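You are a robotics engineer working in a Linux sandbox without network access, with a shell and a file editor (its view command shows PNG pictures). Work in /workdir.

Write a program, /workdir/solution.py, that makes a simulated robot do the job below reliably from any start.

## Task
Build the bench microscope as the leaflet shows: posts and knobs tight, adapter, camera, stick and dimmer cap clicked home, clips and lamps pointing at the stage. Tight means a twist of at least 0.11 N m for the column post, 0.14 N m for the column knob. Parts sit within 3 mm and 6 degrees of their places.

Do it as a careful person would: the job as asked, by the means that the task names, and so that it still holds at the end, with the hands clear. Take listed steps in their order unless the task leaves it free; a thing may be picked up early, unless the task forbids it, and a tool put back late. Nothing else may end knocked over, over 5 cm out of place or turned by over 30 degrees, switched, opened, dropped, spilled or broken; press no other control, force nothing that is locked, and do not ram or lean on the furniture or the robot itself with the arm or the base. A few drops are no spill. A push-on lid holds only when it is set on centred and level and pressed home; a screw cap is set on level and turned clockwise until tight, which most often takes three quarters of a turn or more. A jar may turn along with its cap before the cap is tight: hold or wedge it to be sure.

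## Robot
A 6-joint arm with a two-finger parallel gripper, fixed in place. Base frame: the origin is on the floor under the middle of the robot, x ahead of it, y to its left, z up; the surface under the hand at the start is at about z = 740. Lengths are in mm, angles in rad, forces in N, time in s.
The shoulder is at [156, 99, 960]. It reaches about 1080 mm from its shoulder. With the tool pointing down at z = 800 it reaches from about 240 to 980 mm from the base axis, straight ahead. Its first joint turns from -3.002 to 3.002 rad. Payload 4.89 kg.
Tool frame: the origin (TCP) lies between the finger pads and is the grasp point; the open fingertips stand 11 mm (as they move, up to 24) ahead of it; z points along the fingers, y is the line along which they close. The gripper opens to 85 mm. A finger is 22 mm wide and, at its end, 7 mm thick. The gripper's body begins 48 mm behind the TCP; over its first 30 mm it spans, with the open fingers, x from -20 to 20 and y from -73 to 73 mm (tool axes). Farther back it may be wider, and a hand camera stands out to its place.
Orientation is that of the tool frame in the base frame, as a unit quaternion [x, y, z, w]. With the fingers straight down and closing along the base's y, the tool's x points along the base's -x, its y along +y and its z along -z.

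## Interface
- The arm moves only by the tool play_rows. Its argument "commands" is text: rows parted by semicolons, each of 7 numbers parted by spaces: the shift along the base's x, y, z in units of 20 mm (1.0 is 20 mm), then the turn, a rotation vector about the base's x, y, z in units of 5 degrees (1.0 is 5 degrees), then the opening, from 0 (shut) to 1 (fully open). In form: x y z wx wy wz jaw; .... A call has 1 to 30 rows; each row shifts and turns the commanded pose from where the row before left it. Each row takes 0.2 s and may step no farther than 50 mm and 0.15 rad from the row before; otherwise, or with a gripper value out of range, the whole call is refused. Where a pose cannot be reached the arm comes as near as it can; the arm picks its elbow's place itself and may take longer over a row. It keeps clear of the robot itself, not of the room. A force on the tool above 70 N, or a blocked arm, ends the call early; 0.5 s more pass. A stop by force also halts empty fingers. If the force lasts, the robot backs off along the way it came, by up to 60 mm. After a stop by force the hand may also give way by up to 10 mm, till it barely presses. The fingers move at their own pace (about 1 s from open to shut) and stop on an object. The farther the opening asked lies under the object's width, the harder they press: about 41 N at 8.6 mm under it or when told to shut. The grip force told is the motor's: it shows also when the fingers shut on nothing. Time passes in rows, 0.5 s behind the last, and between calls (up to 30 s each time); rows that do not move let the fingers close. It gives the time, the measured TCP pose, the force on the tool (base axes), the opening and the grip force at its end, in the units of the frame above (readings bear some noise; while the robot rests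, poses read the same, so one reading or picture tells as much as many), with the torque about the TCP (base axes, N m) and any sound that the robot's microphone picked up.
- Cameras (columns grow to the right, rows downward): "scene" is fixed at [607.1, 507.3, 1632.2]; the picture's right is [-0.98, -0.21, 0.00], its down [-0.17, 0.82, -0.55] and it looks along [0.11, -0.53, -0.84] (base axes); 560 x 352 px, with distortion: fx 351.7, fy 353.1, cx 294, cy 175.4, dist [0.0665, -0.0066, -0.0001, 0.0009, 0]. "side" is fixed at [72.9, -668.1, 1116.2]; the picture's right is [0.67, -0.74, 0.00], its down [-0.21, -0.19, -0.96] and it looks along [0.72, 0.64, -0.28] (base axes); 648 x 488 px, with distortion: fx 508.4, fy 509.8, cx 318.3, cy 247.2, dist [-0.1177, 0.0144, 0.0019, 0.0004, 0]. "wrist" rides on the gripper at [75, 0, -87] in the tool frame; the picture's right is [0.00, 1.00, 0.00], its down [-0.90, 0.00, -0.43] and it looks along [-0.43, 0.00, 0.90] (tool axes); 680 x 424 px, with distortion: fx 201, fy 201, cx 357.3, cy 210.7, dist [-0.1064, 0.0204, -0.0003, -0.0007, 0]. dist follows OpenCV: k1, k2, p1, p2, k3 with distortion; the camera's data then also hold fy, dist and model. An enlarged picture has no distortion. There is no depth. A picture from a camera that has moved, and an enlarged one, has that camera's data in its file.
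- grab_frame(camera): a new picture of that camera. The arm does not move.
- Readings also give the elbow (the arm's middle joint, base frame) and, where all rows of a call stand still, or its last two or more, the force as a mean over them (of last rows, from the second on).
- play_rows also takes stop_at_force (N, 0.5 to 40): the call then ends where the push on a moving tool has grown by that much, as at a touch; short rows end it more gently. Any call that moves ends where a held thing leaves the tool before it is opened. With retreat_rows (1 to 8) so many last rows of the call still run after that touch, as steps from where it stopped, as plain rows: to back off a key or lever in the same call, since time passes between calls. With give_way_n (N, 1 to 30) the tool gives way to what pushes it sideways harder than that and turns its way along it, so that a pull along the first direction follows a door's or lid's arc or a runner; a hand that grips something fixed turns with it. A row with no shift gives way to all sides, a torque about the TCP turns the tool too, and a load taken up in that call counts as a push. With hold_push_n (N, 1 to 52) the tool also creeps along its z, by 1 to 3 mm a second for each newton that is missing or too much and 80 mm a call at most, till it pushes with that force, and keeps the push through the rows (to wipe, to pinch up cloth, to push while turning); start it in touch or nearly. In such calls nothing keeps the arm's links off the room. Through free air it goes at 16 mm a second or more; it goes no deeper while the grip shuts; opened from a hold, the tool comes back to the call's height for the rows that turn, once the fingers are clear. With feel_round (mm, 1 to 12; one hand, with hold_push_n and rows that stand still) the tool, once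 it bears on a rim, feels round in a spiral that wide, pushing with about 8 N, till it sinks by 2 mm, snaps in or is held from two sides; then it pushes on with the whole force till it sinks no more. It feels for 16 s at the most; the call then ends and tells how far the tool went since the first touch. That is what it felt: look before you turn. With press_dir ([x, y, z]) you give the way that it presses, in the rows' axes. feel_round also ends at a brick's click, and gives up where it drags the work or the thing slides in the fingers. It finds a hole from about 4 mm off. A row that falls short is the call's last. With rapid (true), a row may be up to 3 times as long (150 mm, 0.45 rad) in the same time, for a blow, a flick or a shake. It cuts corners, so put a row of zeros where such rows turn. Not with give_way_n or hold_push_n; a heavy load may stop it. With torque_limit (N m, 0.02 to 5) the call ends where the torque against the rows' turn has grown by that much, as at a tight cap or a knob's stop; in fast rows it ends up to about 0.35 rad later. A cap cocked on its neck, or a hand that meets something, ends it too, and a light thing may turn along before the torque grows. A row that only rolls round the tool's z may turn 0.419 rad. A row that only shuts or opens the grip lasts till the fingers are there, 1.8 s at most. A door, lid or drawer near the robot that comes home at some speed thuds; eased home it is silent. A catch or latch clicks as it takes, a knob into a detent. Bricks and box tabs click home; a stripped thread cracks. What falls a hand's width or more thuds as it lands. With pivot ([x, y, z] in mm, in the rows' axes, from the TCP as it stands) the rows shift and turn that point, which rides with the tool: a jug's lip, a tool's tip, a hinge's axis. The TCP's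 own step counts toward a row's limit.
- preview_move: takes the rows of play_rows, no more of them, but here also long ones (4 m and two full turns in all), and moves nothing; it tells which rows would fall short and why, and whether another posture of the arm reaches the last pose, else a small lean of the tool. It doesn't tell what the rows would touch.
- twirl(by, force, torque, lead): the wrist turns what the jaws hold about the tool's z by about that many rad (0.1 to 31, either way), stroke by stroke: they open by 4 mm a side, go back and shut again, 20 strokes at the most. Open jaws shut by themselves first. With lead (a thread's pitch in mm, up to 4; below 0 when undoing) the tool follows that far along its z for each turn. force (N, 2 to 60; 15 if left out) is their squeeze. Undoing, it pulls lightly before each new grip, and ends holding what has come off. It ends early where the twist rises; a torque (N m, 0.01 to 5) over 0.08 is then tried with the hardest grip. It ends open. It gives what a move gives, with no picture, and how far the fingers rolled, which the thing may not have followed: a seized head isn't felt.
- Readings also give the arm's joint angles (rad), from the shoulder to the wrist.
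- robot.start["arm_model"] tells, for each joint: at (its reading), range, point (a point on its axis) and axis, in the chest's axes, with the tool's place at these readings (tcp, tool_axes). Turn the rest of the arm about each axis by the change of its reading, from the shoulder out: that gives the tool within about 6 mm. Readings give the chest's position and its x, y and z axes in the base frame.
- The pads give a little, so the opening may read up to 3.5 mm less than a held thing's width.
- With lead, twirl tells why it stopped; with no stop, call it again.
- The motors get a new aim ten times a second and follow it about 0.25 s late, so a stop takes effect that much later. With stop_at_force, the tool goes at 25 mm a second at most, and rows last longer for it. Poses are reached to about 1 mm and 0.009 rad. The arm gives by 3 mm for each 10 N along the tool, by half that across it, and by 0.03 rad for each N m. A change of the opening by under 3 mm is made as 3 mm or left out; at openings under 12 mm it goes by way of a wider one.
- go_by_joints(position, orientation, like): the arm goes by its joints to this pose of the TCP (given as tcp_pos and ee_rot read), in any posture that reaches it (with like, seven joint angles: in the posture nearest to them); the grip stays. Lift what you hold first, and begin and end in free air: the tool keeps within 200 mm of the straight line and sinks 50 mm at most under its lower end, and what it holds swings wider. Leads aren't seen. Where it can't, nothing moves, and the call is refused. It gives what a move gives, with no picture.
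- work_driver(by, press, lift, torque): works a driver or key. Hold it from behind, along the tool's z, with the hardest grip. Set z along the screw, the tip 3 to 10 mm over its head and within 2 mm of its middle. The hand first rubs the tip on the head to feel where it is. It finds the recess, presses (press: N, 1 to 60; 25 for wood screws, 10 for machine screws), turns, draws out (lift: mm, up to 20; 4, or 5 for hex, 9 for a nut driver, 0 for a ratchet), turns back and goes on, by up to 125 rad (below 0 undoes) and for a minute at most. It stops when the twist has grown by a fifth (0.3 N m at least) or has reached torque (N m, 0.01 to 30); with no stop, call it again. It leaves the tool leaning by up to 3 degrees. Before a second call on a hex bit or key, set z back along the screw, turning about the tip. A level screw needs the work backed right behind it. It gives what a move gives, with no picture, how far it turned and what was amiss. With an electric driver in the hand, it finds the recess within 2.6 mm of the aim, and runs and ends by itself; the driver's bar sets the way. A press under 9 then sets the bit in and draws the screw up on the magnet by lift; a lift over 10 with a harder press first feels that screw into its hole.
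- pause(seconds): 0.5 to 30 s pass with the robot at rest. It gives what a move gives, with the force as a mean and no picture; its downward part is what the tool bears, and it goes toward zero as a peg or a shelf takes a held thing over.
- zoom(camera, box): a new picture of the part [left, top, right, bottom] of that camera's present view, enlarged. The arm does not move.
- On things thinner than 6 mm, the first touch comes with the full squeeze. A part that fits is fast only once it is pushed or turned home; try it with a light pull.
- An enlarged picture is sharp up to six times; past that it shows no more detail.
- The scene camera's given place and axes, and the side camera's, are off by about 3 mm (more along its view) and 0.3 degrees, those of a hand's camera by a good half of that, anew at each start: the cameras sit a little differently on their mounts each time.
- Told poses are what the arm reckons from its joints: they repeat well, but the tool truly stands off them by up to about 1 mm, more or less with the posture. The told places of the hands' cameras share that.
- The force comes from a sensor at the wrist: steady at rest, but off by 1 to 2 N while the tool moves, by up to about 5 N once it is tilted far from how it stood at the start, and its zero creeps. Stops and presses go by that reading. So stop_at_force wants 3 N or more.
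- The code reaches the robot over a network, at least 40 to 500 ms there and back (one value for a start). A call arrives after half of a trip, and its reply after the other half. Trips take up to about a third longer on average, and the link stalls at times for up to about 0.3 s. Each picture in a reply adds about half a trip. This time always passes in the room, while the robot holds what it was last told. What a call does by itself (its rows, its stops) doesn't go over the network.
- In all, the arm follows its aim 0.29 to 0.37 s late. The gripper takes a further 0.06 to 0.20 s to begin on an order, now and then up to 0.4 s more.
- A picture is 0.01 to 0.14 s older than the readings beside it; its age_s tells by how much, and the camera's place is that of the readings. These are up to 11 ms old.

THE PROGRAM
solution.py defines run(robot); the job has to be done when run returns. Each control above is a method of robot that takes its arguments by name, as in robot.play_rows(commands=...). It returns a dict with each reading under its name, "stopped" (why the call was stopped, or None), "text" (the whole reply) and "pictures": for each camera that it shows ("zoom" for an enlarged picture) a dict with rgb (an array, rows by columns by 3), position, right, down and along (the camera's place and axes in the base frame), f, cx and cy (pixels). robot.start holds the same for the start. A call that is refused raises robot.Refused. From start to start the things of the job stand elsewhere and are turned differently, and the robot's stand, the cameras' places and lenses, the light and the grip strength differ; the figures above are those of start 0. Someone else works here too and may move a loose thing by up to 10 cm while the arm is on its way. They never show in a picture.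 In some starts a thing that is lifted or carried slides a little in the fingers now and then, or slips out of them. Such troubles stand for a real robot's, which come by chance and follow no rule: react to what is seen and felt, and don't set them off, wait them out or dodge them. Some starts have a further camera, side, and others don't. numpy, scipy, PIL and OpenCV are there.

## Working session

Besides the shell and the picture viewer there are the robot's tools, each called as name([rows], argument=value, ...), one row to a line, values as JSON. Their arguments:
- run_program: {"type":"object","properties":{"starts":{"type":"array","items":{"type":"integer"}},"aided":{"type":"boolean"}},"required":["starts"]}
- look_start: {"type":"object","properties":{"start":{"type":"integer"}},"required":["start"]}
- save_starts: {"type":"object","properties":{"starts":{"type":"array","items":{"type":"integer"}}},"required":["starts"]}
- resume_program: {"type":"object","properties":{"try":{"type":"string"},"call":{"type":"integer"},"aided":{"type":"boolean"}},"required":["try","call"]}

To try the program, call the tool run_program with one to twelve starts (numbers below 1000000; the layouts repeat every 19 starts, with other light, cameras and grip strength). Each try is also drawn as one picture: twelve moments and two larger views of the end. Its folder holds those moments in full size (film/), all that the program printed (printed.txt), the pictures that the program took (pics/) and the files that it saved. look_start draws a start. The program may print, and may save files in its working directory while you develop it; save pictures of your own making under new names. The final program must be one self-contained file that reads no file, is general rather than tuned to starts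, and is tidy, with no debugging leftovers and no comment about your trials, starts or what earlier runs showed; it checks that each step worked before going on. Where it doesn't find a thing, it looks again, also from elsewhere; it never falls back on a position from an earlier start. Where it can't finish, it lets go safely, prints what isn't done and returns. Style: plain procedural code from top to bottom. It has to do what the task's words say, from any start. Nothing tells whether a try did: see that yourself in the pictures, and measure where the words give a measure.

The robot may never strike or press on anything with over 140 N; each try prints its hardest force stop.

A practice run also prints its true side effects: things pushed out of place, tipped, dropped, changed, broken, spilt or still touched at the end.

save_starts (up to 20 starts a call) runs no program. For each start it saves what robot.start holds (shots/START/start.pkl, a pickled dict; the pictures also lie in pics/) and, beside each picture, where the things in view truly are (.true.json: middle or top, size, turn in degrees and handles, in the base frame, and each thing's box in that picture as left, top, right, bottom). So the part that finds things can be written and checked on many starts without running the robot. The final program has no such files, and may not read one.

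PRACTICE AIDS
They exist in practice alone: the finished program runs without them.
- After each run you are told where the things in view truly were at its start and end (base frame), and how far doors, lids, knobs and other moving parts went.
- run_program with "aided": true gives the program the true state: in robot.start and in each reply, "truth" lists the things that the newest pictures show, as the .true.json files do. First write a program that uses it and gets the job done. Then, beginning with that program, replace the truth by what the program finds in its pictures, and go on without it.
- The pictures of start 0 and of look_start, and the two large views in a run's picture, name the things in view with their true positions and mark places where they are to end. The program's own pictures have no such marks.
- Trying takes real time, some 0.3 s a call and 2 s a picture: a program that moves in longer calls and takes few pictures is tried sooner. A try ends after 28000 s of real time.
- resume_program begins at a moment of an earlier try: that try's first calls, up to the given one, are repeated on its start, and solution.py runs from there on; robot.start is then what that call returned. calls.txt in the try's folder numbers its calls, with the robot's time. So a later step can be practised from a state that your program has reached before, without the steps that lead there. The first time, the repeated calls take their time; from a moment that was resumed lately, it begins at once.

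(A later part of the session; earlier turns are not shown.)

```bash
cd /workdir/dev; cat 40_arm.py 45_room.py 50_move.py
```

```text
# ---------------------------------------------------------------- the arm

def read_arm(start):
    """Link lengths and joint ranges of the six-joint arm."""
    model = start['arm_model']
    points = np.array(model['point'])[[0, 1, 3, 4, 5, 6]] + start['chest position']
    tcp = np.array(model['tcp']) + start['chest position']
    across, along = np.array(model['axis'][1]), np.array(model['axis'][6])
    flat = np.eye(3) - np.outer(across, across)
    forward = -np.array(model['axis'][5])
    return Record(origin=vec(*points[0, :2], points[1, 2]), side=(points[4] - points[0]) @ across,
                  upper=np.linalg.norm(flat @ (points[2] - points[1])),
                  fore=np.linalg.norm(flat @ (points[3] - points[2])),
                  wrist=(points[5] - points[4]) @ forward, hand=(tcp - points[4]) @ along,
                  ranges=np.array(model['range'])[[0, 1, 3, 4, 5, 6]])


def joints_for(arm, tools):
    """Joint angles for tool poses, elbow up, and whether they are comfortably within reach."""
    centre = tools[..., :3, 3] - arm.hand * tools[..., :3, 2] - arm.origin
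    span = np.maximum(np.linalg.norm(centre[..., :2], axis=-1), arm.side + 1)
    pan = np.arctan2(centre[..., 1], centre[..., 0]) - np.arcsin(arm.side / span)
    rest = turn(Z, -np.degrees(pan)) @ tools[..., :3, :3] @ DOWN
    pitch = np.arctan2(rest[..., 0, 2], rest[..., 2, 2])
    swing = np.arcsin(np.clip(rest[..., 1, 2], -1, 1))
    roll = -np.arctan2(rest[..., 1, 0], rest[..., 1, 1])
    out = np.sqrt(span ** 2 - arm.side ** 2) - arm.wrist * np.cos(pitch)
    up = centre[..., 2] + arm.wrist * np.sin(pitch)
    elbow = np.arccos(np.clip((out ** 2 + up ** 2 - arm.upper ** 2 - arm.fore ** 2) / (2 * arm.upper * arm.fore), -1, 1))
    lift = np.arctan2(out, up) - np.arctan2(arm.fore * np.sin(elbow), arm.upper + arm.fore * np.cos(elbow))
    joints = np.stack([pan, lift, elbow, lift + elbow - pitch, swing + math.pi / 2, roll], -1)
    in_range = np.all((joints > arm.ranges[:, 0] + 0.1) & (joints < arm.ranges[:, 1] - 0.1), -1)
    return joints, in_range & (elbow > 0.3) & (out > 190) & (np.abs(swing) < 1.15) & (np.abs(pitch) < 1.3)


def arm_points(arm, joints):
    """Elbow, both wrist joints, the wrist's centre and the tool's pose."""
    pan, lift, elbow, bend, swing, roll = np.degrees(np.moveaxis(joints, -1, 0))
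    plane = turn(Z, pan)
    wrist = plane @ turn(Y, lift + elbow - bend)
    rotation = wrist @ turn(X, 90 - swing) @ DOWN @ turn(Z, roll)
    a = arm.origin + arm.upper * (plane @ turn(Y, lift))[..., 2]
    b = a + arm.fore * (plane @ turn(Y, lift + elbow))[..., 2]
    c = b + arm.side * plane[..., 1]
    d = c + arm.wrist * wrist[..., 0]
    return a, b, c, d, pose(d + arm.hand * rotation[..., 2], rotation)


# ---------------------------------------------------------------- the room that the hand needs

# The hand always comes and goes straight down and up, so maps of heights (1 mm cells) tell where it fits.
MAP_HALF = vec(420, 620)
MARGINS, MARGIN_COSTS = (1, 3, 7, 14), vec(1.5, 0.6, 0.25)
LINK_SKIN = 62 * directions(120)[60:]


def map_cells(job, points):
    cell = (points[..., :2] - job.map_middle + MAP_HALF).clip(0, 2 * MAP_HALF - 1).astype(int)
    return cell[..., 0] * int(2 * MAP_HALF[1]) + cell[..., 1]


def map_points(job, spacing):
    """The middles of the map's cells, if these were some mm wide."""
    points = grid(vec(*job.map_middle, 0), *(MAP_HALF - spacing / 2), spacing)
    return points.reshape(*(2 * MAP_HALF / spacing).astype(int), 3)


def heap(job, heights, points):
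    np.maximum.at(heights.reshape(-1), map_cells(job, points), points[:, 2])


def room(job, but=None):
    """For each cell of the map, the height of what is within each margin of it; one thing may be left out."""
    things = [thing for thing in job.things if thing is not but]
    key = [id(job.floor)] + [thing.pose.tobytes() for thing in things]
    if job.room is None or job.room.key != key:
        heights, layers = job.floor.copy(), []
        heap(job, heights, np.vstack([np.zeros((0, 3))] + [apply(thing.pose, thing.kind.points) for thing in things]))
        for margin in range(1, MARGINS[-1] + 1):
            heights = cv2.dilate(heights, cv2.getStructuringElement(cv2.MORPH_RECT if margin % 2 else cv2.MORPH_CROSS, (3, 3)))
            if margin in MARGINS:
                layers.append(heights.ravel())
        job.room = Record(key=key, floor=job.floor, layers=np.stack(layers, 1))
    return job.room.layers


def clutter_heights(job, views):
    """Heights of all that is not a known part: ground, and what no view shows to be empty above it."""
    for view in views:
        prepare(view, job.things)
        view.covered = cv2.dilate(view.covered, np.ones((3, 3), np.uint8))
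    bare = job.colours[[STUFFS.index('mat'), STUFFS.index('table')]].max(0) > 0.2
    columns = map_points(job, 4)
    rise = np.zeros(columns.shape[:2], np.float32)
    columns[..., 2] = ground(job, columns)
    growing = np.flatnonzero(np.ones(rise.shape))
    for level in range(4, 200, 4):
        points = columns.reshape(-1, 3)[growing] + level * Z
        empty, filled = np.zeros((2, len(points)))
        for view in views:
            index = cells(view, project(view, points)[0])
            free, plain = view.covered.ravel()[index] == 0, bare[view.colours.ravel()[index]]
            empty += free & plain
            filled += free & ~plain
        rise.ravel()[growing[(filled >= 2) & (empty < 0.2 * filled)]] = level + 2
        growing = growing[rise.ravel()[growing] > level - 10]
    # No view tells the height of what is broad. Cloth and paper rise gently, and the floor does not rise at all.
    broad = cv2.morphologyEx((rise > 0).astype(np.uint8), cv2.MORPH_OPEN, cv2.getStructuringElement(cv2.MORPH_ELLIPSE, (19, 19)))
    slope = 25 + 3 * cv2.distanceTransform((rise > 0).astype(np.uint8), cv2.DIST_L2, 3)
    rise = np.where(cv2.dilate(broad, np.ones((5, 5))) > 0, np.minimum(rise, slope), rise)
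    rise[(broad > 0) & (columns[..., 0] < apply(job.slabs[0].pose, job.slabs[0].kind.corners)[:, 0].min())] = 0
    return (ground(job, map_points(job, 1)) + np.kron(rise, np.ones((4, 4)))).astype(np.float32)


@functools.lru_cache(64)
def hand_points(width, sparse=False):
    """Points all over the hand at an opening; the farther from the fingertips, the more room they claim."""
    random, points = np.random.default_rng(0), []
    for body in gripper(width):
        spacing, extra = (2, 0) if body.middle[2] > -22 else (4, 2) if body.middle[2] > -80 else (9, 6)
        rows = [body.corners] + [edge_samples(body, spacing * (4 if sparse else 1), random)[:, :3]]
        rows += [] if sparse else [skin_samples(body, 2 * spacing, random)[:, :3]]
        points.append(np.vstack(rows) + extra * unit(np.vstack(rows) - body.middle))
    return np.vstack(points)


def link_points(job, tools):
    """Points on the undersides of the forearm and the wrist joints."""
    elbow, *wrist = arm_points(job.arm, joints_for(job.arm, tools)[0])[:4]
    middles = np.stack([*wrist, 0.75 * wrist[0] + 0.25 * elbow, (wrist[1] + wrist[2]) / 2], -2)
    return (middles[..., None, :] + LINK_SKIN).reshape(*tools.shape[:-2], -1, 3)


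def headroom(job, layers, points):
    """How far sets of points are above the map, at each margin."""
    return np.min(points[..., 2:] - layers[map_cells(job, points)], -2)


def crowding(job, layers, points):
    """What it costs that sets of points come near to things; infinite if they would touch."""
    gaps = headroom(job, layers, points)
    cost = 2 / np.maximum(gaps[..., 0], 0.8) + (gaps[..., 1:] < 0.8) @ MARGIN_COSTS
    return np.where(gaps[..., 0] > 0.8, cost, np.inf)


def free_spots(job, layers, count):
    """The places on the mat that are farthest from everything and easy to reach."""
    points = map_points(job, 4)
    points[..., 2] = job.slabs[0].pose[2, 3]
    level = np.abs(layers[map_cells(job, points), 1] - points[..., 2]) < 1
    merit = np.minimum(4 * cv2.distanceTransform(level.astype(np.uint8), cv2.DIST_L2, 3), 70)
    merit -= np.abs(np.linalg.norm(points[..., :2], axis=-1) - 660) / 15
    merit[~level] = -np.inf
    spots = []
    for _ in range(count):
        spots.append(points.reshape(-1, 3)[merit.argmax()])
        merit[np.linalg.norm(points - spots[-1], axis=-1) < 50] = -np.inf
    return spots


# ---------------------------------------------------------------- moving

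class Mishap(Exception):
    """A step did not go as planned."""


def note(job, reply):
    job.tool = pose(reply['tcp_pos'], Rotation.from_quat(reply['ee_rot']).as_matrix())
    job.width, job.force = reply['gripper_width'], np.array(reply['ft_force'], float)
    job.clicked = job.clicked or 'snap' in str(reply.get('heard'))
    return reply['stopped']


def play(job, path, **options):
    """Runs through poses, one to a row; returns why it stopped, or None."""
    for first in range(0, len(path), 30):
        poses = np.array([job.aim, *path[first:first + 30]])
        turns = Rotation.from_matrix(poses[1:, :3, :3] @ np.swapaxes(poses[:-1, :3, :3], 1, 2)).as_rotvec()
        rows = np.column_stack([np.diff(poses[:, :3, 3], axis=0) / 20, np.degrees(turns) / 5, np.full(len(turns), job.jaw / 85)])
        stopped = note(job, job.robot.play_rows(commands='; '.join(' '.join(f'{v:.4f}' for v in row) for row in rows), **options))
        astray = np.linalg.norm(job.tool[:3, 3] - poses[-1, :3, 3]) > 8 and 'hold_push_n' not in options
        job.aim = job.tool if stopped or astray or 'hold_push_n' in options else poses[-1]
        if job.held and job.width < 1.5:
            raise Mishap(f'the {job.held.kind.name} slipped out of the fingers')
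        if stopped or astray:
            return stopped or 'the arm fell short'
    return None


def line(start, end, step, turn_step=0.14):
    """Poses from start to end in even steps."""
    shift, spin = end[:3, 3] - start[:3, 3], Rotation.from_matrix(end[:3, :3] @ start[:3, :3].T).as_rotvec()
    count = max(1, math.ceil(max(np.linalg.norm(shift) / step, np.linalg.norm(spin) / turn_step)))
    share = np.arange(1, count + 1)[:, None] / count
    return pose(start[:3, 3] + share * shift, Rotation.from_rotvec(share * spin).as_matrix() @ start[:3, :3])


def route(job, start, end):
    """Poses along an easy swing of the joints, with a gentle start and stop."""
    first, last = joints_for(job.arm, np.array([start, end]))[0]
    for count in range(2, 120):
        pace = np.minimum(np.minimum(np.arange(1, count + 1), np.arange(count, 0, -1)), 3)
        share = np.r_[0, np.cumsum(pace)][:, None] / pace.sum()
        path = arm_points(job.arm, first + share * (last - first))[-1]
        path[:, :3, 3] += (1 - share) * (start[:3, 3] - path[0, :3, 3]) + share * (end[:3, 3] - path[-1, :3, 3])
        path[:, 2, 3] = start[2, 3] + share[:, 0] * (end[2, 3] - start[2, 3])
        turns = Rotation.from_matrix(path[1:, :3, :3] @ np.swapaxes(path[:-1, :3, :3], 1, 2)).magnitude()
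        if turns.max() < 0.145 and np.linalg.norm(np.diff(path[:, :3, 3], axis=0), axis=1).max() < 48:
            break
    return path


def lift_needed(job, tools, jaw):
    """How much higher the tool would have to be to pass freely over everything, with what it holds."""
    points = [apply(tools, hand_points(round(job.width), True)), link_points(job, tools)]
    points.append(apply(tools @ job.held.grip, job.held.kind.points[::4]) - 8 * Z if job.held else apply(tools, hand_points(jaw, True)))
    return 15 - headroom(job, room(job), np.concatenate(points, -2))[..., -1]


def raised(job, tool, level):
    """The pose lifted to a level, and drawn in as far as the arm's reach asks."""
    tool = shifted(tool, max(level - tool[2, 3], 0) * Z)
    tools = shifted(tool, -np.outer(np.arange(0, 120, 5), unit(tool[:3, 3] * (1, 1, 0))))
    return tools[np.argmax(joints_for(job.arm, tools)[1])]


def travel(job, target, jaw=85):
    """Goes to a pose: up as far as needed, across and down. An empty hand opens to jaw on the way."""
    path = route(job, job.aim, target)
    path = np.vstack([path[:1]] + [line(a, b, 14, 0.08) for a, b in zip(path, path[1:])])
    lift = lift_needed(job, path, jaw)
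    level = np.max((path[:, 2, 3] + lift)[lift > 3], initial=0)
    start, end = raised(job, job.aim, level), raised(job, target, level)
    if start[2, 3] > job.aim[2, 3] + 1:
        go(job, line(job.aim, start, 25))
    job.jaw = job.jaw if job.held else jaw
    down = [end] + [*line(end, target, 25)] * int(end[2, 3] > target[2, 3] + 1)
    go(job, [*route(job, job.aim, end)[1:], *down, target])


def go(job, path):
    stopped = play(job, path)
    if stopped:
        raise Mishap(stopped)


def settle(job, target):
    """Takes out what is left of the error after a move."""
    go(job, [*line(job.aim, target, 8, 0.06), target])
    for _ in range(2):
        if np.linalg.norm(job.tool[:3, 3] - target[:3, 3]) > 0.45 or angle_between(job.tool[:3, 2], target[:3, 2]) > 0.4:
            job.aim = job.tool
            go(job, [target, target])


def set_jaw(job, opening):
    job.jaw = opening
    play(job, [job.aim])


def rise(job):
    """Goes straight up until the hand is clear of everything."""
    go(job, line(job.aim, raised(job, job.aim, job.aim[2, 3] + max(lift_needed(job, job.aim, round(job.jaw)), 5)), 20))
```

```bash
cd /workdir/dev; cat 55_look.py 60_grasp.py
```

```text
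# ---------------------------------------------------------------- looking

VIEW_WAYS = np.vstack([turn(Z, np.arange(0, 360, 45)) @ turn(Y, 32) @ Z, turn(Y, -5) @ Z])


def picture(job, target, times):
    """An enlarged view, from the wrist camera, of what is around a point."""
    lens, size = job.lens, vec(*job.lens['rgb'].shape[1::-1])
    matrix = np.array([[lens['f'], 0, lens['cx']], [0, lens['fy'], lens['cy']], [0, 0, 1]])
    seen = apply(inverse(job.tool @ job.mount), target[None])
    pixel = cv2.projectPoints(seen, np.zeros(3), np.zeros(3), matrix, np.array(lens['dist'], float))[0].ravel()
    half = size / 2 / times
    pixel = pixel.clip(half, size - half)
    box = [int(v) for v in (*(pixel - half), *(pixel + half))]
    return view_of(job, job.robot.zoom(camera='wrist', box=box)['pictures']['zoom'])


def picture_of(job, target, radius):
    distance = np.linalg.norm(apply(job.tool, job.mount[:3, 3]) - target)
    return picture(job, target, np.clip(distance / (radius + 12), 1.5, 5.5))


def view_pose(job, target, way, distance, yaw=0):
    """A free pose, within reach, from which the camera sees the target from about the given way; or None."""
    for back in range(0, 300, 30):
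        eyes = target + np.outer(distance + np.arange(0, 200, 20), way) - back * unit(target * (1, 1, 0))
        rays = (target - eyes) @ turn(Z, yaw)
        ahead = np.degrees(np.arctan2(rays[:, 0], -rays[:, 2]))
        for pitch in (ahead - ahead.clip(2, 12), ahead + 6):
            rotations = turn(Z, yaw) @ turn(Y, -pitch) @ DOWN
            tools = pose(eyes - rotations @ job.mount[:3, 3], rotations)
            tools = tools[joints_for(job.arm, tools)[1]]
            tools = tools[lift_needed(job, tools, 85) < 0] if len(tools) else tools
            if len(tools):
                return tools[0]
    return None


def close_views(job, thing, count):
    """Pictures of a thing from nearby, from different sides on which little is in the way."""
    target, marks = middle_of(thing), apply(thing.pose, spread(thing.kind.skin[:, :3], 40))
    near = [other for other in job.things if other is not thing and np.linalg.norm(middle_of(other) - target) < 200]
    tools = [view_pose(job, target, way, 165 + thing.kind.radius) for way in VIEW_WAYS]
    tools = np.array([tool for tool in tools if tool is not None]).reshape(-1, 4, 4)
    eyes, merit, views = apply(tools, job.mount[:3, 3]), np.ones(len(tools)), []
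    for k, eye in enumerate(eyes):
        covered = [hidden(other.kind.solids, apply(inverse(other.pose), marks), apply(inverse(other.pose), eye)) for other in near]
        merit[k] = (1.2 - np.mean(np.any(covered, 0))) * 300 / (100 + np.linalg.norm(eye - target))
    for _ in range(min(count, len(tools))):
        k = np.argmax(merit - np.linalg.norm(tools[:, :3, 3] - job.tool[:3, 3], axis=1) / 2000 + job.random.uniform(0, 0.05, len(merit)))
        travel(job, tools[k])
        views.append(picture_of(job, target, 1.15 * thing.kind.radius))
        merit = merit * np.minimum(angle_between(eyes - target, eyes[k] - target) / 42, 1)
    return views


def guess_mat_colour(view):
    """The colour that is common in a picture, along with the table's colour as it goes with it."""
    pixels = np.log(view.image[::6, ::6].reshape(-1, 3) + 1.0)
    trials = spread(pixels[pixels.min(1) > 4], 300)
    counts = []
    for wanted in (trials, np.minimum(trials + np.log(1.38 * vec(*COLOURS['table'][0][0])), math.log(256))):
        miss = pixels - wanted[:, None]
        counts.append(np.sum((np.ptp(miss, axis=2) < 0.07) & (np.abs(miss.mean(2)) < 0.15), 1))
    return np.exp(trials[np.argmax(np.minimum(*counts))])


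def find_base(job):
    """Looks over the bench from high up, from one place after another, for the base plate."""
    for x, y in ((680, -40), (680, 220), (680, -300), (520, -40), (820, -40)):
        target = vec(x, y, job.table)
        travel(job, view_pose(job, target, turn(Y, -10) @ Z, 460))
        view = picture(job, target, 1.4)
        job.colours = colour_table(guess_mat_colour(view))
        base = search(job, job.kinds['base'], (target, 200, 260), [view], [])
        if base and base.belief > 0.25:
            return base
    raise Mishap('the base plate is nowhere to be seen')


def calibrate(job, base, views):
    """Fits the base plate and the camera's seat on the hand together."""
    fit = refine(job, base.kind, base.pose, views, [], (8, 6, 4, 3, 2, 1.2, 0.8, 0.6), calibrate=True)
    for view in views:
        view.pose = view.told @ job.mount_error
    base.pose = pose(fit.pose[:3, 3], turn(Z, heading(fit.pose[:3, 0])))
    job.table = base.pose[2, 3] - BASE_OVER_TABLE
    return fit.edges


def sweep(job):
    """Pictures of the whole bench, row by row."""
    views, offset = [], job.random.uniform(-25, 25, 3) * bool(job.views)
    for row, x in enumerate((-150, 20, 190)):
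        for y in (-330, -110, 110, 330)[::(-1) ** row]:
            target = apply(job.base.pose, vec(x, y, -BASE_OVER_MAT) + offset)
            tool = view_pose(job, target, turn(Y, -8) @ Z, 330)
            if tool is not None:
                travel(job, tool)
                views += [picture(job, target + side * 180 * Y, 2.6) for side in (-1, 1)]
    return views


def learn_bench(job):
    """Finds the base plate and the mat, and learns the camera's seat and the colours."""
    job.base = find_base(job)
    views = []
    for yaw, lean in ((-100, 15), (0, 38), (0, -12), (100, 15)):
        tool = view_pose(job, job.base.pose[:3, 3], turn(Z, yaw) @ turn(Y, -lean) @ Z, 250, yaw)
        if tool is not None:
            travel(job, tool)
            views.append(picture(job, job.base.pose[:3, 3], 2))
    calibrate(job, job.base, views)
    job.views = sweep(job)
    if calibrate(job, job.base, views + job.views) < 0.4:
        raise Mishap('the base plate is not seen clearly')
    job.map_middle, job.things = job.base.pose[:2, 3], [job.base]
    around = apply(job.base.pose, grid(-BASE_OVER_MAT * Z, 130, 300, 8))
    pixels = [view.image[tuple(project(view, around[in_sight(view, around, job.things)])[0].astype(int).T[::-1])] for view in job.views]
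    job.colours = colour_table(np.median(np.vstack(pixels), 0))
    mat, flat = job.kinds['mat'], vec(20, 20, 0.01, 0.01, 0.01, 3)
    starts = job.base.pose @ pose(grid(-BASE_OVER_MAT * Z, 30, 30, 30))
    fits = [refine(job, mat, start, job.views, job.things, (20, 12, 8, 4, 2, 1), flat) for start in starts]
    job.slabs = [max(fits, key=lambda fit: fit.edges), job.base]


def take_stock(job, first=None):
    """Finds all that lies loose in the sweep's pictures, beginning with one kind, and maps the rest."""
    before, job.things = job.things, [job.base] + [step.part for step in job.steps if step.done]
    patch = (job.base.pose[:3, 3] + 30 * X, 240, 460)
    for kind in sorted(list(job.kinds.values())[2:], key=lambda kind: kind is not first):
        for _ in range(kind.count - sum(thing.kind is kind for thing in job.things)):
            hints = [thing.pose for thing in before if thing.kind is kind]
            fit = search(job, kind, patch, job.views, job.things, hints)
            if fit is None or fit.belief < 0.2:
                break
            job.things.append(fit)
    job.floor = clutter_heights(job, job.views)
    heap(job, job.floor, job.stands)


def survey(job, first):
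    job.views, job.stale = sweep(job), False
    take_stock(job, first)


def others_than(job, thing):
    return [other for other in job.things if other is not thing]


def inspect(job, step, thing):
    """Looks closely at a part and corrects its pose; tells whether it is there."""
    inside = engaged(job, step, thing.pose)
    for count in (2 if inside else 3, 3):
        patch = (apply(thing.pose, thing.kind.key.middle), 25, 25)
        fit = search(job, thing.kind, patch, close_views(job, thing, count), others_than(job, thing), [thing.pose])
        if fit is None or fit.belief < 0.22:
            return False
        moved, thing.pose, thing.belief = np.linalg.norm(middle_of(fit) - middle_of(thing)), fit.pose, fit.belief
        if moved < 12 and fit.belief > 0.38:
            break
    return fit.belief > 0.3


def locate(job, step, wanted):
    """A part for the step, freshly seen; the wanted one if that is still there."""
    for _ in range(4):
        if job.stale:
            survey(job, step.kind)
        used = [other.part for other in job.steps if other.done]
        loose = [thing for thing in job.things if thing.kind is step.kind and thing not in used]
        if loose:
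            thing = max(loose, key=lambda thing: (engaged(job, step, thing.pose), thing is wanted, thing.belief))
            if inspect(job, step, thing):
                return thing
            job.mirages.append(thing)
        job.stale = True
    return None


# ---------------------------------------------------------------- planning grasps

def holds_of(kind):
    """Each way in which the hand can stand to one of the part's grips; lean 0 is from straight above."""
    holds = []
    for grip in kind.grips:
        for side, closing in enumerate(grip.axes):
            for lean in range(0, 360, 15):
                along = turn(closing, lean) @ -Z
                holds.append(Record(grip=grip, lean=lean, key=(id(grip), lean, side if kind.period else 0),
                                    pose=pose(grip.touch.mean(0), np.stack([np.cross(closing, along), closing, along], 1))))
    return holds


def pad_gap(x, z):
    """How far points are outside the outline of a finger whose tip is at z = 0."""
    return np.maximum(np.maximum(np.abs(x) - 11, z), 0.7 * (np.abs(x) - 8 + z))


def pinches(kind, hold):
    """Offsets of the hand within a hold at which the pads bear on the part, and how poor each grip is."""
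    if hold.key not in kind.pinches:
        back, width = inverse(hold.pose), hold.grip.width
        touch, body = apply(back, hold.grip.touch[::1 + 2 * (len(hold.grip.touch) > 300)]), apply(back, kind.points)
        reach, first, last = touch[:, 0].max() + 9, touch[:, 2].min(), touch[:, 2].max()
        xs = np.arange(-9, 10) * max(1.25, reach / 9)
        zs = np.arange(first + 3, min(last + 14, first + 60), max(1.25, (last - first) / 30))
        x, z = (values.reshape(-1, 1) for values in np.meshgrid(xs, zs))
        depth = -pad_gap(touch[:, 0] - x, touch[:, 2] - z)
        bears = (depth > 1) & (z - touch[:, 2] < 36)
        share = bears / np.maximum(bears.sum(1, keepdims=True), 1)
        centre = share @ touch
        extent = np.sqrt(np.maximum(share @ np.sum(touch ** 2, 1) - np.sum(centre ** 2, 1), 0))
        proud = body[np.abs(body[:, 1]) > width / 2 + 0.7]
        proud = spread(proud, min(len(proud), 400))
        gap = np.min(pad_gap(proud[:, 0] - x, proud[:, 2] - z), axis=1, initial=20)
        to_palm = np.min(np.where(np.abs(body[::6, 0] - x) < 22, body[::6, 2] - z + fingertip(width) + 47, 99), axis=1)
        cost = (6 / (extent + 1) + 3 / (np.maximum(depth.max(1), 0) + 1) + 2 / np.maximum(gap, 1)
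                + np.linalg.norm(apply(back, kind.weight) - centre, axis=1) / 50
                + np.abs(centre[:, 0] - x[:, 0]) / 12 + np.maximum(z[:, 0] - centre[:, 2] - 15, 0) / 6)
        good = (bears.sum(1) >= 4) & (gap > 1) & (to_palm > 6)
        kind.pinches[hold.key] = np.hstack([x, 0 * x, z - fingertip(width)])[good], cost[good]
    return kind.pinches[hold.key]


def awkwardness(job, tools):
    """What it costs to have the tool at these poses; infinite where it leans too far or is out of reach."""
    tilt, slant = angle_between(tools[..., :3, 2], -Z), np.degrees(np.arcsin(np.abs(tools[..., 2, 1]).clip(0, 1)))
    cost = np.full(tilt.shape, np.inf)
    likely = (tilt < 62) & (slant < 33) & (tools[..., 2, :3] @ vec(96, 0, -83) > 0)
    if likely.any():
        joints, reached = joints_for(job.arm, tools[likely])
        reached &= joints_for(job.arm, shifted(tools[likely], 70 * Z))[1]
        cost[likely] = np.where(reached, (tilt[likely] / 45) ** 2 + (slant[likely] / 18) ** 2 + 0.12 * np.abs(joints[:, 5]), np.inf)
    for failed in job.failures:
        cost += 2.5 * ((np.linalg.norm(tools[..., :3, 3] - failed[:3, 3], axis=-1) < 35)
                       & (np.sum(tools[..., :3, :3] * failed[:3, :3], (-1, -2)) > 2.85))
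    return cost


def fit_hand(job, layers, kind, place, grasp, width, twirls=False):
    """The cost and the opening at which the hand can come down round a part, or leave it; else None."""
    tools = place @ grasp @ pose(rotation=turn(Z, np.arange(0, 360, 30 if twirls else 360)))
    if not joints_for(job.arm, tools[0])[1] or headroom(job, layers, link_points(job, tools[0]))[-1] < 0:
        return None
    for gap, penalty in ((5, 0), (3, 0.7), (9, 0.5), (18, 1))[:1 if twirls else 4]:
        opening = min(round(width + 2 * gap), 85)
        cost = crowding(job, layers, apply(tools, np.vstack([hand_points(opening), hand_points(round(width))]))).max()
        if cost < np.inf and not hidden(kind.solids, apply(grasp, hand_points(opening)), apply(inverse(place), 1e6 * Z), 1).any():
            return cost + penalty, opening
    return None


def plan_move(job, thing, targets, costs, step=None, upright_only=False):
    """The best grasp with which to take a part to one of the targets, or None."""
    kind, place, layers = thing.kind, levelled(thing), room(job, thing)
    holds = [hold for hold in holds_of(kind) if hold.lean == 0 or not upright_only]
    poses = np.array([hold.pose for hold in holds])
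    picking = awkwardness(job, place @ poses)
    usable = np.flatnonzero(picking < np.inf)
    if step and (step.twist or step.clicks):
        picking += [3 * (hold.lean > 0) for hold in holds]
    totals = picking[usable] + awkwardness(job, targets[:, None] @ poses[usable]) + costs[:, None]
    best, known, patience = None, {}, 900
    for t, k in zip(*np.unravel_index(np.argsort(totals, axis=None), totals.shape)):
        if totals[t, k] + 2 >= (best.cost if best else np.inf) or patience <= 0:
            break
        hold = holds[usable[k]]
        offsets, cost = pinches(kind, hold)
        grasps, twirls = hold.pose @ pose(offsets), bool(step and step.twist and hold.lean == 0)
        cost = np.where(twirls & (np.abs(offsets[:, 0]) > 0.1), np.inf, cost + totals[t, k])
        for end in (place, targets[t]):
            key = (hold.key, (np.round(end @ hold.pose, 2) + 0.0).tobytes())
            if np.isfinite(cost).any():
                if key not in known:
                    known[key] = crowding(job, layers, apply(end @ grasps, hand_points(round(hold.grip.width + 6), True)))
                    patience -= 1
                cost = cost + known[key]
        for i in np.argsort(cost)[:8]:
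            if cost[i] >= (best.cost if best else np.inf):
                break
            patience -= 0.5
            taking = fit_hand(job, layers, kind, place, grasps[i], hold.grip.width)
            leaving = taking and fit_hand(job, layers, kind, targets[t], grasps[i], hold.grip.width, twirls)
            if leaving:
                total = totals[t, k] + pinches(kind, hold)[1][i] + taking[0] + leaving[0]
                if best is None or total < best.cost:
                    patience = min(patience, 150)
                    best = Record(cost=total, place=place, target=targets[t], grasp=grasps[i], hold=hold,
                                  opening=taking[1], release=leaving[1])
                break
    return best


def levelled(thing):
    """The part's pose; a round one is turned about its axis until its y is level."""
    axis = thing.pose[:3, 2]
    if thing.kind.period:
        return thing.pose
    level = unit(np.cross(axis, Z)) if abs(axis[2]) < 0.995 else unit(np.cross(axis, X))
    return pose(thing.pose[:3, 3], np.stack([np.cross(level, axis), level, axis], 1))


def goal_poses(step, goal):
    """The poses at which a part may go into its place, and their costs; one that swivels can be turned later."""
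    kind = step.kind
    yaws = np.arange(0, 360, 15 if step.swivels else kind.period or 15)
    poses = goal @ pose(rotation=turn(Z, yaws))
    if kind.reversible:
        poses, yaws = np.vstack([poses, poses @ pose(2 * kind.middle, turn(X, 180))]), np.tile(yaws, 2)
    return poses, 3.0 * step.swivels * (yaws > 0)


def waiting_poses(job, thing):
    """Poses on free spots of the mat at which a part can wait to be taken anew, and their costs."""
    kind, rotations = thing.kind, []
    foot = kind.corners[kind.corners[:, 2] < 0.1]
    if np.ptp(foot[:, :2], axis=0).min() > 0.32 * kind.weight[2]:
        rotations.append(turn(Z, np.arange(0, 360, 15)))
    for down in [down for down in kind.rests if abs(down[2]) < 0.5][:2]:
        spins = turn(Z, np.arange(0, 360, 360 if kind.period else 15))
        rotations.append((resting(kind, down, 45)[:, None] @ spins).reshape(-1, 3, 3))
    rotations = np.vstack(rotations)
    places = -(rotations @ kind.weight) * (1, 1, 0) - np.outer((kind.corners @ rotations[:, 2].T).min(0), Z)
    costs = angle_between(rotations[:, :, 2], Z) / 30 + 0.3 * rotations[:, 0, 2]
    spots = free_spots(job, room(job, thing), 2)
    return np.vstack([pose(places + spot, rotations) for spot in spots]), np.concatenate([costs, costs + 0.5])
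```

```bash
cd /workdir/dev; cat 70_work.py
```

```text
# ---------------------------------------------------------------- the leaflet

def leaflet(kinds):
    """The steps in order. Each part goes at a place on another, which it first meets at the height of the mouth."""
    steps = []

    def add(name, on, at, mouth, yaw=0, twist=0, clicks=False, swivels=False):
        steps.append(Record(kind=kinds[name], on=kinds[on], at=at, mouth=mouth, yaw=yaw, twist=twist, clicks=clicks,
                            swivels=swivels, part=None, fast=False, done=False))

    add('dimmer cap', 'base', SHAFT, 10, clicks=True)
    add('stage plate', 'base', STAGE, 2)
    for at in CLIP_HOLES:
        add('stage clip', 'base', at - 10 * Z, 10, heading(STAGE - at), swivels=True)
    for at in STUDS:
        add('column post', 'base', at, 12, twist=0.16)
    for at in STUDS:
        add('spacer tube', 'base', at, 93)
    for at in LAMP_HOLES:
        add('side lamp', 'base', at - 11 * Z, 11, heading(STAGE - at), swivels=True)
    add('lens arm', 'base', sum(STUDS) / 2 + 74 * Z, 19)
    for at in STUDS:
        add('column knob', 'lens arm', at[1] * Y + 20 * Z, 11, twist=0.2)
    add('ring light', 'lens arm', ARM_RING, 20)
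    add('zoom lens', 'ring light', -13 * Z, 45)
    add('adapter', 'zoom lens', 77 * Z, 7, clicks=True)
    add('camera', 'adapter', 15 * Z, 7, clicks=True)
    add('monitor', 'lens arm', ARM_SLOT, 14)
    add('stick', 'camera', 36 * Z, 6.5, clicks=True)
    return steps


def support_of(job, step):
    return next(thing for thing in job.things if thing.kind is step.on)


def goal_of(job, step):
    support = support_of(job, step)
    bearing = heading((support if support.kind.period else job.base).pose[:3, 0])
    return pose(apply(support.pose, step.at), turn(Z, bearing + step.yaw))


def misfit(job, step, place):
    """How far a pose is from the step's goal: sideways and upward in mm, in tilt and in turn in degrees."""
    off = inverse(goal_of(job, step)) @ place
    if step.kind.reversible and off[2, 2] < 0:
        off = off @ pose(2 * step.kind.middle, turn(X, 180))
    yaw = wrapped(heading(off[:3, 0]), step.kind.period) if step.kind.period else 0
    return np.linalg.norm(off[:2, 3]), off[2, 3], angle_between(off[:3, 2], Z), yaw


def engaged(job, step, place):
    """Whether a part at this pose has entered its place."""
    aside, up, tilt, yaw = misfit(job, step, place)
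    return aside < 3 and -3 < up < max(step.mouth - 2, 1.5) and tilt < 9 and (step.swivels or abs(yaw) < 9)


def at_home(job, step, place, slack):
    aside, up, tilt, yaw = misfit(job, step, place)
    return math.hypot(aside, up) < 3 * slack and max(tilt, abs(yaw)) < 6 * slack


# ---------------------------------------------------------------- handling parts

def pick(job, thing, plan):
    """Takes hold of a part, after a last look that it is still there."""
    tool = plan.place @ plan.grasp
    travel(job, raised(job, tool, tool[2, 3] + max(40, lift_needed(job, tool, 85))))
    view = picture_of(job, middle_of(thing), 1.2 * thing.kind.radius)
    seen = refine(job, thing.kind, plan.place, [view], others_than(job, thing), (2, 1.5, 1, 0.7), vec(0.8, 0.8, 0.2, 0.5, 0.5, 1))
    if seen.shown > 0.3 and seen.quality < 0.5 * thing.belief:
        raise Mishap(f'the {thing.kind.name} is no longer where it was')
    tool = seen.pose @ plan.grasp
    job.failures.append(tool)
    job.jaw = plan.opening
    settle(job, shifted(tool, (job.aim[2, 3] - tool[2, 3]) * Z))
    set_jaw(job, plan.opening)
    if lower(job, tool, (12, 4.5), (0, 2)) > 2:
        raise Mishap(f'something is in the way of the fingers at the {thing.kind.name}')
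    error = apply(inverse(job.tool), tool[:3, 3]) * (1, 0, 1)
    set_jaw(job, 0)
    if not -4 < job.width - plan.hold.grip.width < 2:
        set_jaw(job, plan.opening)
        raise Mishap(f'the fingers did not close on the {thing.kind.name}')
    job.failures.pop()
    job.things.remove(thing)
    job.held, thing.grip, thing.downs = thing, shifted(inverse(plan.grasp), error), [-job.tool[2, :3]]


def lower(job, tool, *stages):
    """Goes straight down until it touches; each stage is a height over the pose and the mm per row till there."""
    for height, pace in stages:
        drop = job.aim[2, 3] - tool[2, 3] - height
        if drop > 0.3 and play(job, line(job.aim, shifted(job.aim, -drop * Z), pace), stop_at_force=4.5):
            break
    return job.tool[2, 3] - tool[2, 3]


def check_grip(job):
    """Looks how the part sits in the fingers, as it may have slid or swung; tells whether it has."""
    thing, axes = job.held, job.tool[:3, :3]
    kind, place = thing.kind, job.tool @ thing.grip
    view = picture_of(job, apply(place, kind.middle), kind.radius + 12)
    fit = refine(job, kind, place, [view], [], (1.5, 1.2, 0.8, 0.6), vec(0.4, 0.2, 0.4, 0.3, 1, 0.3), axes)
    slides = np.vstack([np.outer(np.arange(0, 40, 1.5), unit(down * (1, 0, 1))) for down in thing.downs + [-axes[2]]])
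    swings = pose(12 * Z, turn(Y, np.arange(-30, 31, 2.5))) @ pose(-12 * Z)
    trials = (job.tool @ swings[:, None] @ pose(slides) @ thing.grip).reshape(-1, 4, 4)
    prepare(view, [])
    trials = distinct(kind, trials[np.argsort(-rate(job, kind, trials, [view], 1.2))[:60]], 2.5, 4)
    slipped = max((refine(job, kind, trial, [view], [], (2, 1.2, 0.8, 0.6), vec(1, 0.3, 1.5, 0.4, 3, 0.4), axes) for trial in trials),
                  key=lambda other: other.quality * min(other.shown / 0.3, 1))
    has_slipped = slipped.quality > 1.15 * fit.quality + 0.04
    thing.grip = inverse(job.tool) @ (slipped if has_slipped else fit).pose
    return has_slipped


def hover_over(job, target):
    tool = target @ inverse(job.held.grip)
    travel(job, raised(job, tool, tool[2, 3] + max(20, lift_needed(job, tool, 0))))


def choose_place(job, plan, targets, costs):
    """After a slip: points the plan at a target that the part can reach as it now sits; tells whether there is one."""
    thing, layers = job.held, room(job)
    totals = costs + awkwardness(job, targets @ inverse(thing.grip))
    for t in np.argsort(totals)[:min(np.isfinite(totals).sum(), 60)]:
        leaving = fit_hand(job, layers, thing.kind, targets[t], inverse(thing.grip), job.width + 1)
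        if leaving:
            plan.target, plan.release = targets[t], leaving[1]
            return True
    return False


def carry(job, plan, targets, costs):
    """Lifts the held part and brings it over its target, watching how it sits."""
    go(job, line(job.aim, shifted(job.aim, 16 * Z), 4))
    rise(job)
    for arrived in (False, True, True, True):
        if check_grip(job):
            if not choose_place(job, plan, np.vstack([plan.target[None], targets]), np.r_[-1, costs]):
                raise Mishap(f'the {job.held.kind.name} has slid too far in the fingers')
        elif arrived:
            return
        hover_over(job, plan.target)


def sighted(job, step, target):
    """The target, corrected by a look at what the part goes on, taken as the arm now stands."""
    support, held = support_of(job, step), Record(kind=job.held.kind, pose=job.tool @ job.held.grip)
    view = picture_of(job, apply(support.pose, step.at) + min(step.mouth, 20) * Z, 70 if support is job.base else 35)
    seen = refine(job, support.kind, support.pose, [view], others_than(job, support) + [held], (2, 1.5, 1, 0.7),
                  vec(0.8, 0.8, 0.15, 0.05, 0.05, 0.1))
    return seen.pose @ inverse(support.pose) @ target if seen.edges > 0.3 else target


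def push(job, force, rows=5, **options):
    return play(job, [job.aim] * rows, hold_push_n=force, press_dir=[0, 0, -1], **options)


def sink(job, step, tool):
    """Lets the held part down into its place, feeling for it where it stops short; returns the height left."""
    stages = (step.mouth + 4, 4.5), (max(step.mouth - 5, 4), 1.2), (4, 3), (-1, 1)
    enough = 4.5 if step.twist else 2.5 if step.clicks else 1.2
    left = lower(job, tool, *stages)
    for _ in range(3):
        if left < enough:
            break
        before = left
        push(job, 12, 3, feel_round=5)
        left = lower(job, tool, *stages)
        if left > before - 1:
            break
    return left


def fasten(job, step, left):
    """Presses or screws home a part that is held from above; tells whether it is fast."""
    if step.twist:
        for _ in range(3):
            reply = job.robot.twirl(by=30, torque=step.twist, lead=1)
            note(job, reply)
            job.aim, job.jaw = job.tool, job.width
            if reply['stopped']:
                return 'torque asked for' in reply['stopped']
        return False
    for force in (20, 34, 50):
        if job.clicked if step.clicks else left < 1.2:
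            return True
        height = job.tool[2, 3]
        push(job, force)
        left -= height - job.tool[2, 3]
    return job.clicked or not step.clicks


def release(job, place, opening):
    """Opens the fingers, notes where the part was left and draws back."""
    thing, job.held = job.held, None
    thing.pose = place
    job.things.append(thing)
    if job.jaw < opening:
        set_jaw(job, opening)
    go(job, line(job.aim, shifted(job.aim, 12 * Z), 6))
    rise(job)


def finish(job, step, plan, left):
    """Fastens a part that is in its place, if it is held from above, and lets go of it."""
    place = job.tool @ job.held.grip
    upright = angle_between(job.held.grip[:3, 2], -Z) < 3 and np.linalg.norm(job.held.grip[:2, 3]) < 1.5
    if upright if step.twist else plan.hold.lean == 0:
        step.fast = fasten(job, step, left)
        place = shifted(place, (plan.target[2, 3] - place[2, 3]) * Z * step.fast)
    release(job, place, plan.release)


def install(job, step, plan):
    """Sets the held part, which hovers over its place, into it."""
    for _ in range(3):
        tool = sighted(job, step, plan.target) @ inverse(job.held.grip)
        settle(job, shifted(tool, (job.aim[2, 3] - tool[2, 3]) * Z))
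        job.clicked = False
        left = sink(job, step, tool)
        if left < max(step.mouth - 2.5, 3):
            return finish(job, step, plan, left)
        carry(job, plan, *goal_poses(step, goal_of(job, step)))
    job.failures.append(tool)
    raise Mishap(f'the {step.kind.name} does not go in')


def set_down(job, plan):
    tool = plan.target @ inverse(job.held.grip)
    settle(job, shifted(tool, (job.aim[2, 3] - tool[2, 3]) * Z))
    lower(job, tool, (6, 4.5), (-4, 1.2))
    release(job, job.tool @ job.held.grip, plan.release)


def move(job, step, thing):
    """Takes a loose part into its place or, if no one grasp can do that, to where it is better to take."""
    targets, costs = goal_poses(step, goal_of(job, step))
    plan = plan_move(job, thing, targets, costs, step)
    direct = plan is not None
    if not direct:
        targets, costs = waiting_poses(job, thing)
        plan = plan_move(job, thing, targets, costs)
    if plan is None:
        raise Mishap(f'there is no room to take the {thing.kind.name}')
    pick(job, thing, plan)
    step.fast = not (step.twist or step.clicks)
    under = apply(plan.place, thing.kind.points)
    if thing.kind.name == 'stage plate':
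        job.stands = np.vstack([job.stands, np.minimum(under, (np.inf, np.inf, under[:, 2].min()))])
        job.floor = job.floor.copy()
        heap(job, job.floor, job.stands)
    carry(job, plan, targets, costs)
    install(job, step, plan) if direct else set_down(job, plan)


def adjust(job, step, thing):
    """Takes a part that has entered its place from above, turns it right and brings it home."""
    place, goal = levelled(thing), goal_of(job, step)
    yaw = misfit(job, step, place)[3] * step.swivels
    target = pose((*place[:2, 3], goal[2, 3]), turn(Z, -yaw) @ place[:3, :3])
    plan = plan_move(job, thing, target[None], np.zeros(1), step, upright_only=True)
    if plan is None:
        raise Mishap(f'there is no room to take the {thing.kind.name} from above')
    pick(job, thing, plan)
    job.clicked = False
    if abs(yaw) > 2:
        if abs(joints_for(job.arm, job.aim)[0][5] + math.radians(yaw)) > job.arm.ranges[5, 1]:
            yaw -= math.copysign(360, yaw)
        pivot = pose(apply(job.aim, thing.grip[:3, 3]))
        turns = pose(0.5 * Z, turn(Z, np.linspace(0, -yaw, math.ceil(abs(yaw) / 6) + 1)))
        go(job, pivot @ turns @ inverse(pivot) @ job.aim)
    finish(job, step, plan, sink(job, step, target @ inverse(thing.grip)))


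def let_go(job):
    """After a mishap: sets down what is still held and gets clear."""
    try:
        if job.held and job.width > 1.5:
            rise(job)
            check_grip(job)
            plan = Record(release=min(job.width + 10, 85))
            if not choose_place(job, plan, *waiting_poses(job, job.held)):
                place = job.tool @ job.held.grip
                lowest = apply(place, job.held.kind.corners)[:, 2].min()
                plan.target = shifted(place, free_spots(job, room(job), 1)[0] - (*apply(place, job.held.kind.weight)[:2], lowest))
            hover_over(job, plan.target)
            set_down(job, plan)
    except Mishap:
        if job.held and job.width > 1.5:
            lower(job, shifted(job.aim, -300 * Z), (0, 3))
            set_jaw(job, min(job.width + 10, 85))
    job.stale, job.held = job.stale or job.held is not None, None
    play(job, line(job.aim, raised(job, job.aim, job.aim[2, 3] + max(lift_needed(job, job.aim, round(job.jaw)), 5)), 10))


def complete(job, step):
    """Works at a step until the part is seen to be home; tells whether it is."""
    job.step, job.failures, thing, slack = step, [], None, 0.65
    for _ in range(12):
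        try:
            thing = locate(job, step, thing)
            if thing is None:
                return False
            if step.fast and at_home(job, step, thing.pose, slack):
                yaw = heading(thing.pose[:3, 0]) if thing.kind.period else 0
                thing.pose = pose(goal_of(job, step)[:3, 3], turn(Z, yaw))
                step.part, step.done = thing, True
                return True
            if engaged(job, step, thing.pose) and step.mouth > 5:
                slack = 0.9
                adjust(job, step, thing)
            else:
                move(job, step, thing)
        except Mishap as trouble:
            print(f'{step.kind.name}: {trouble}; trying again')
            let_go(job)
    return False


def begin(robot):
    start, kinds = robot.start, catalogue()
    job = Record(robot=robot, arm=read_arm(start), lens=start['pictures']['wrist'], kinds=kinds, steps=leaflet(kinds), step=None,
                 random=np.random.default_rng(0), mount_error=np.eye(4), table=TABLE_GUESS, slabs=[], things=[], views=[],
                 mirages=[], failures=[], stands=np.zeros((0, 3)), held=None, jaw=85, clicked=False, stale=False, room=None,
                 map_middle=vec(650, 0), floor=np.full((2 * MAP_HALF).astype(int), TABLE_GUESS + 130, np.float32))
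    note(job, start)
    job.aim, job.mount = job.tool, inverse(job.tool) @ camera_pose(job.lens)
    return job


def run(robot):
    job = begin(robot)
    try:
        learn_bench(job)
        take_stock(job)
        for step in job.steps:
            if not complete(job, step):
                break
    except (Mishap, robot.Refused) as trouble:
        print(f'Stopped: {trouble}')
    let_go(job)
    missing = [step.kind.name for step in job.steps if not step.done]
    print('Not done: ' + ', '.join(missing) if missing else 'The microscope is built.')
```

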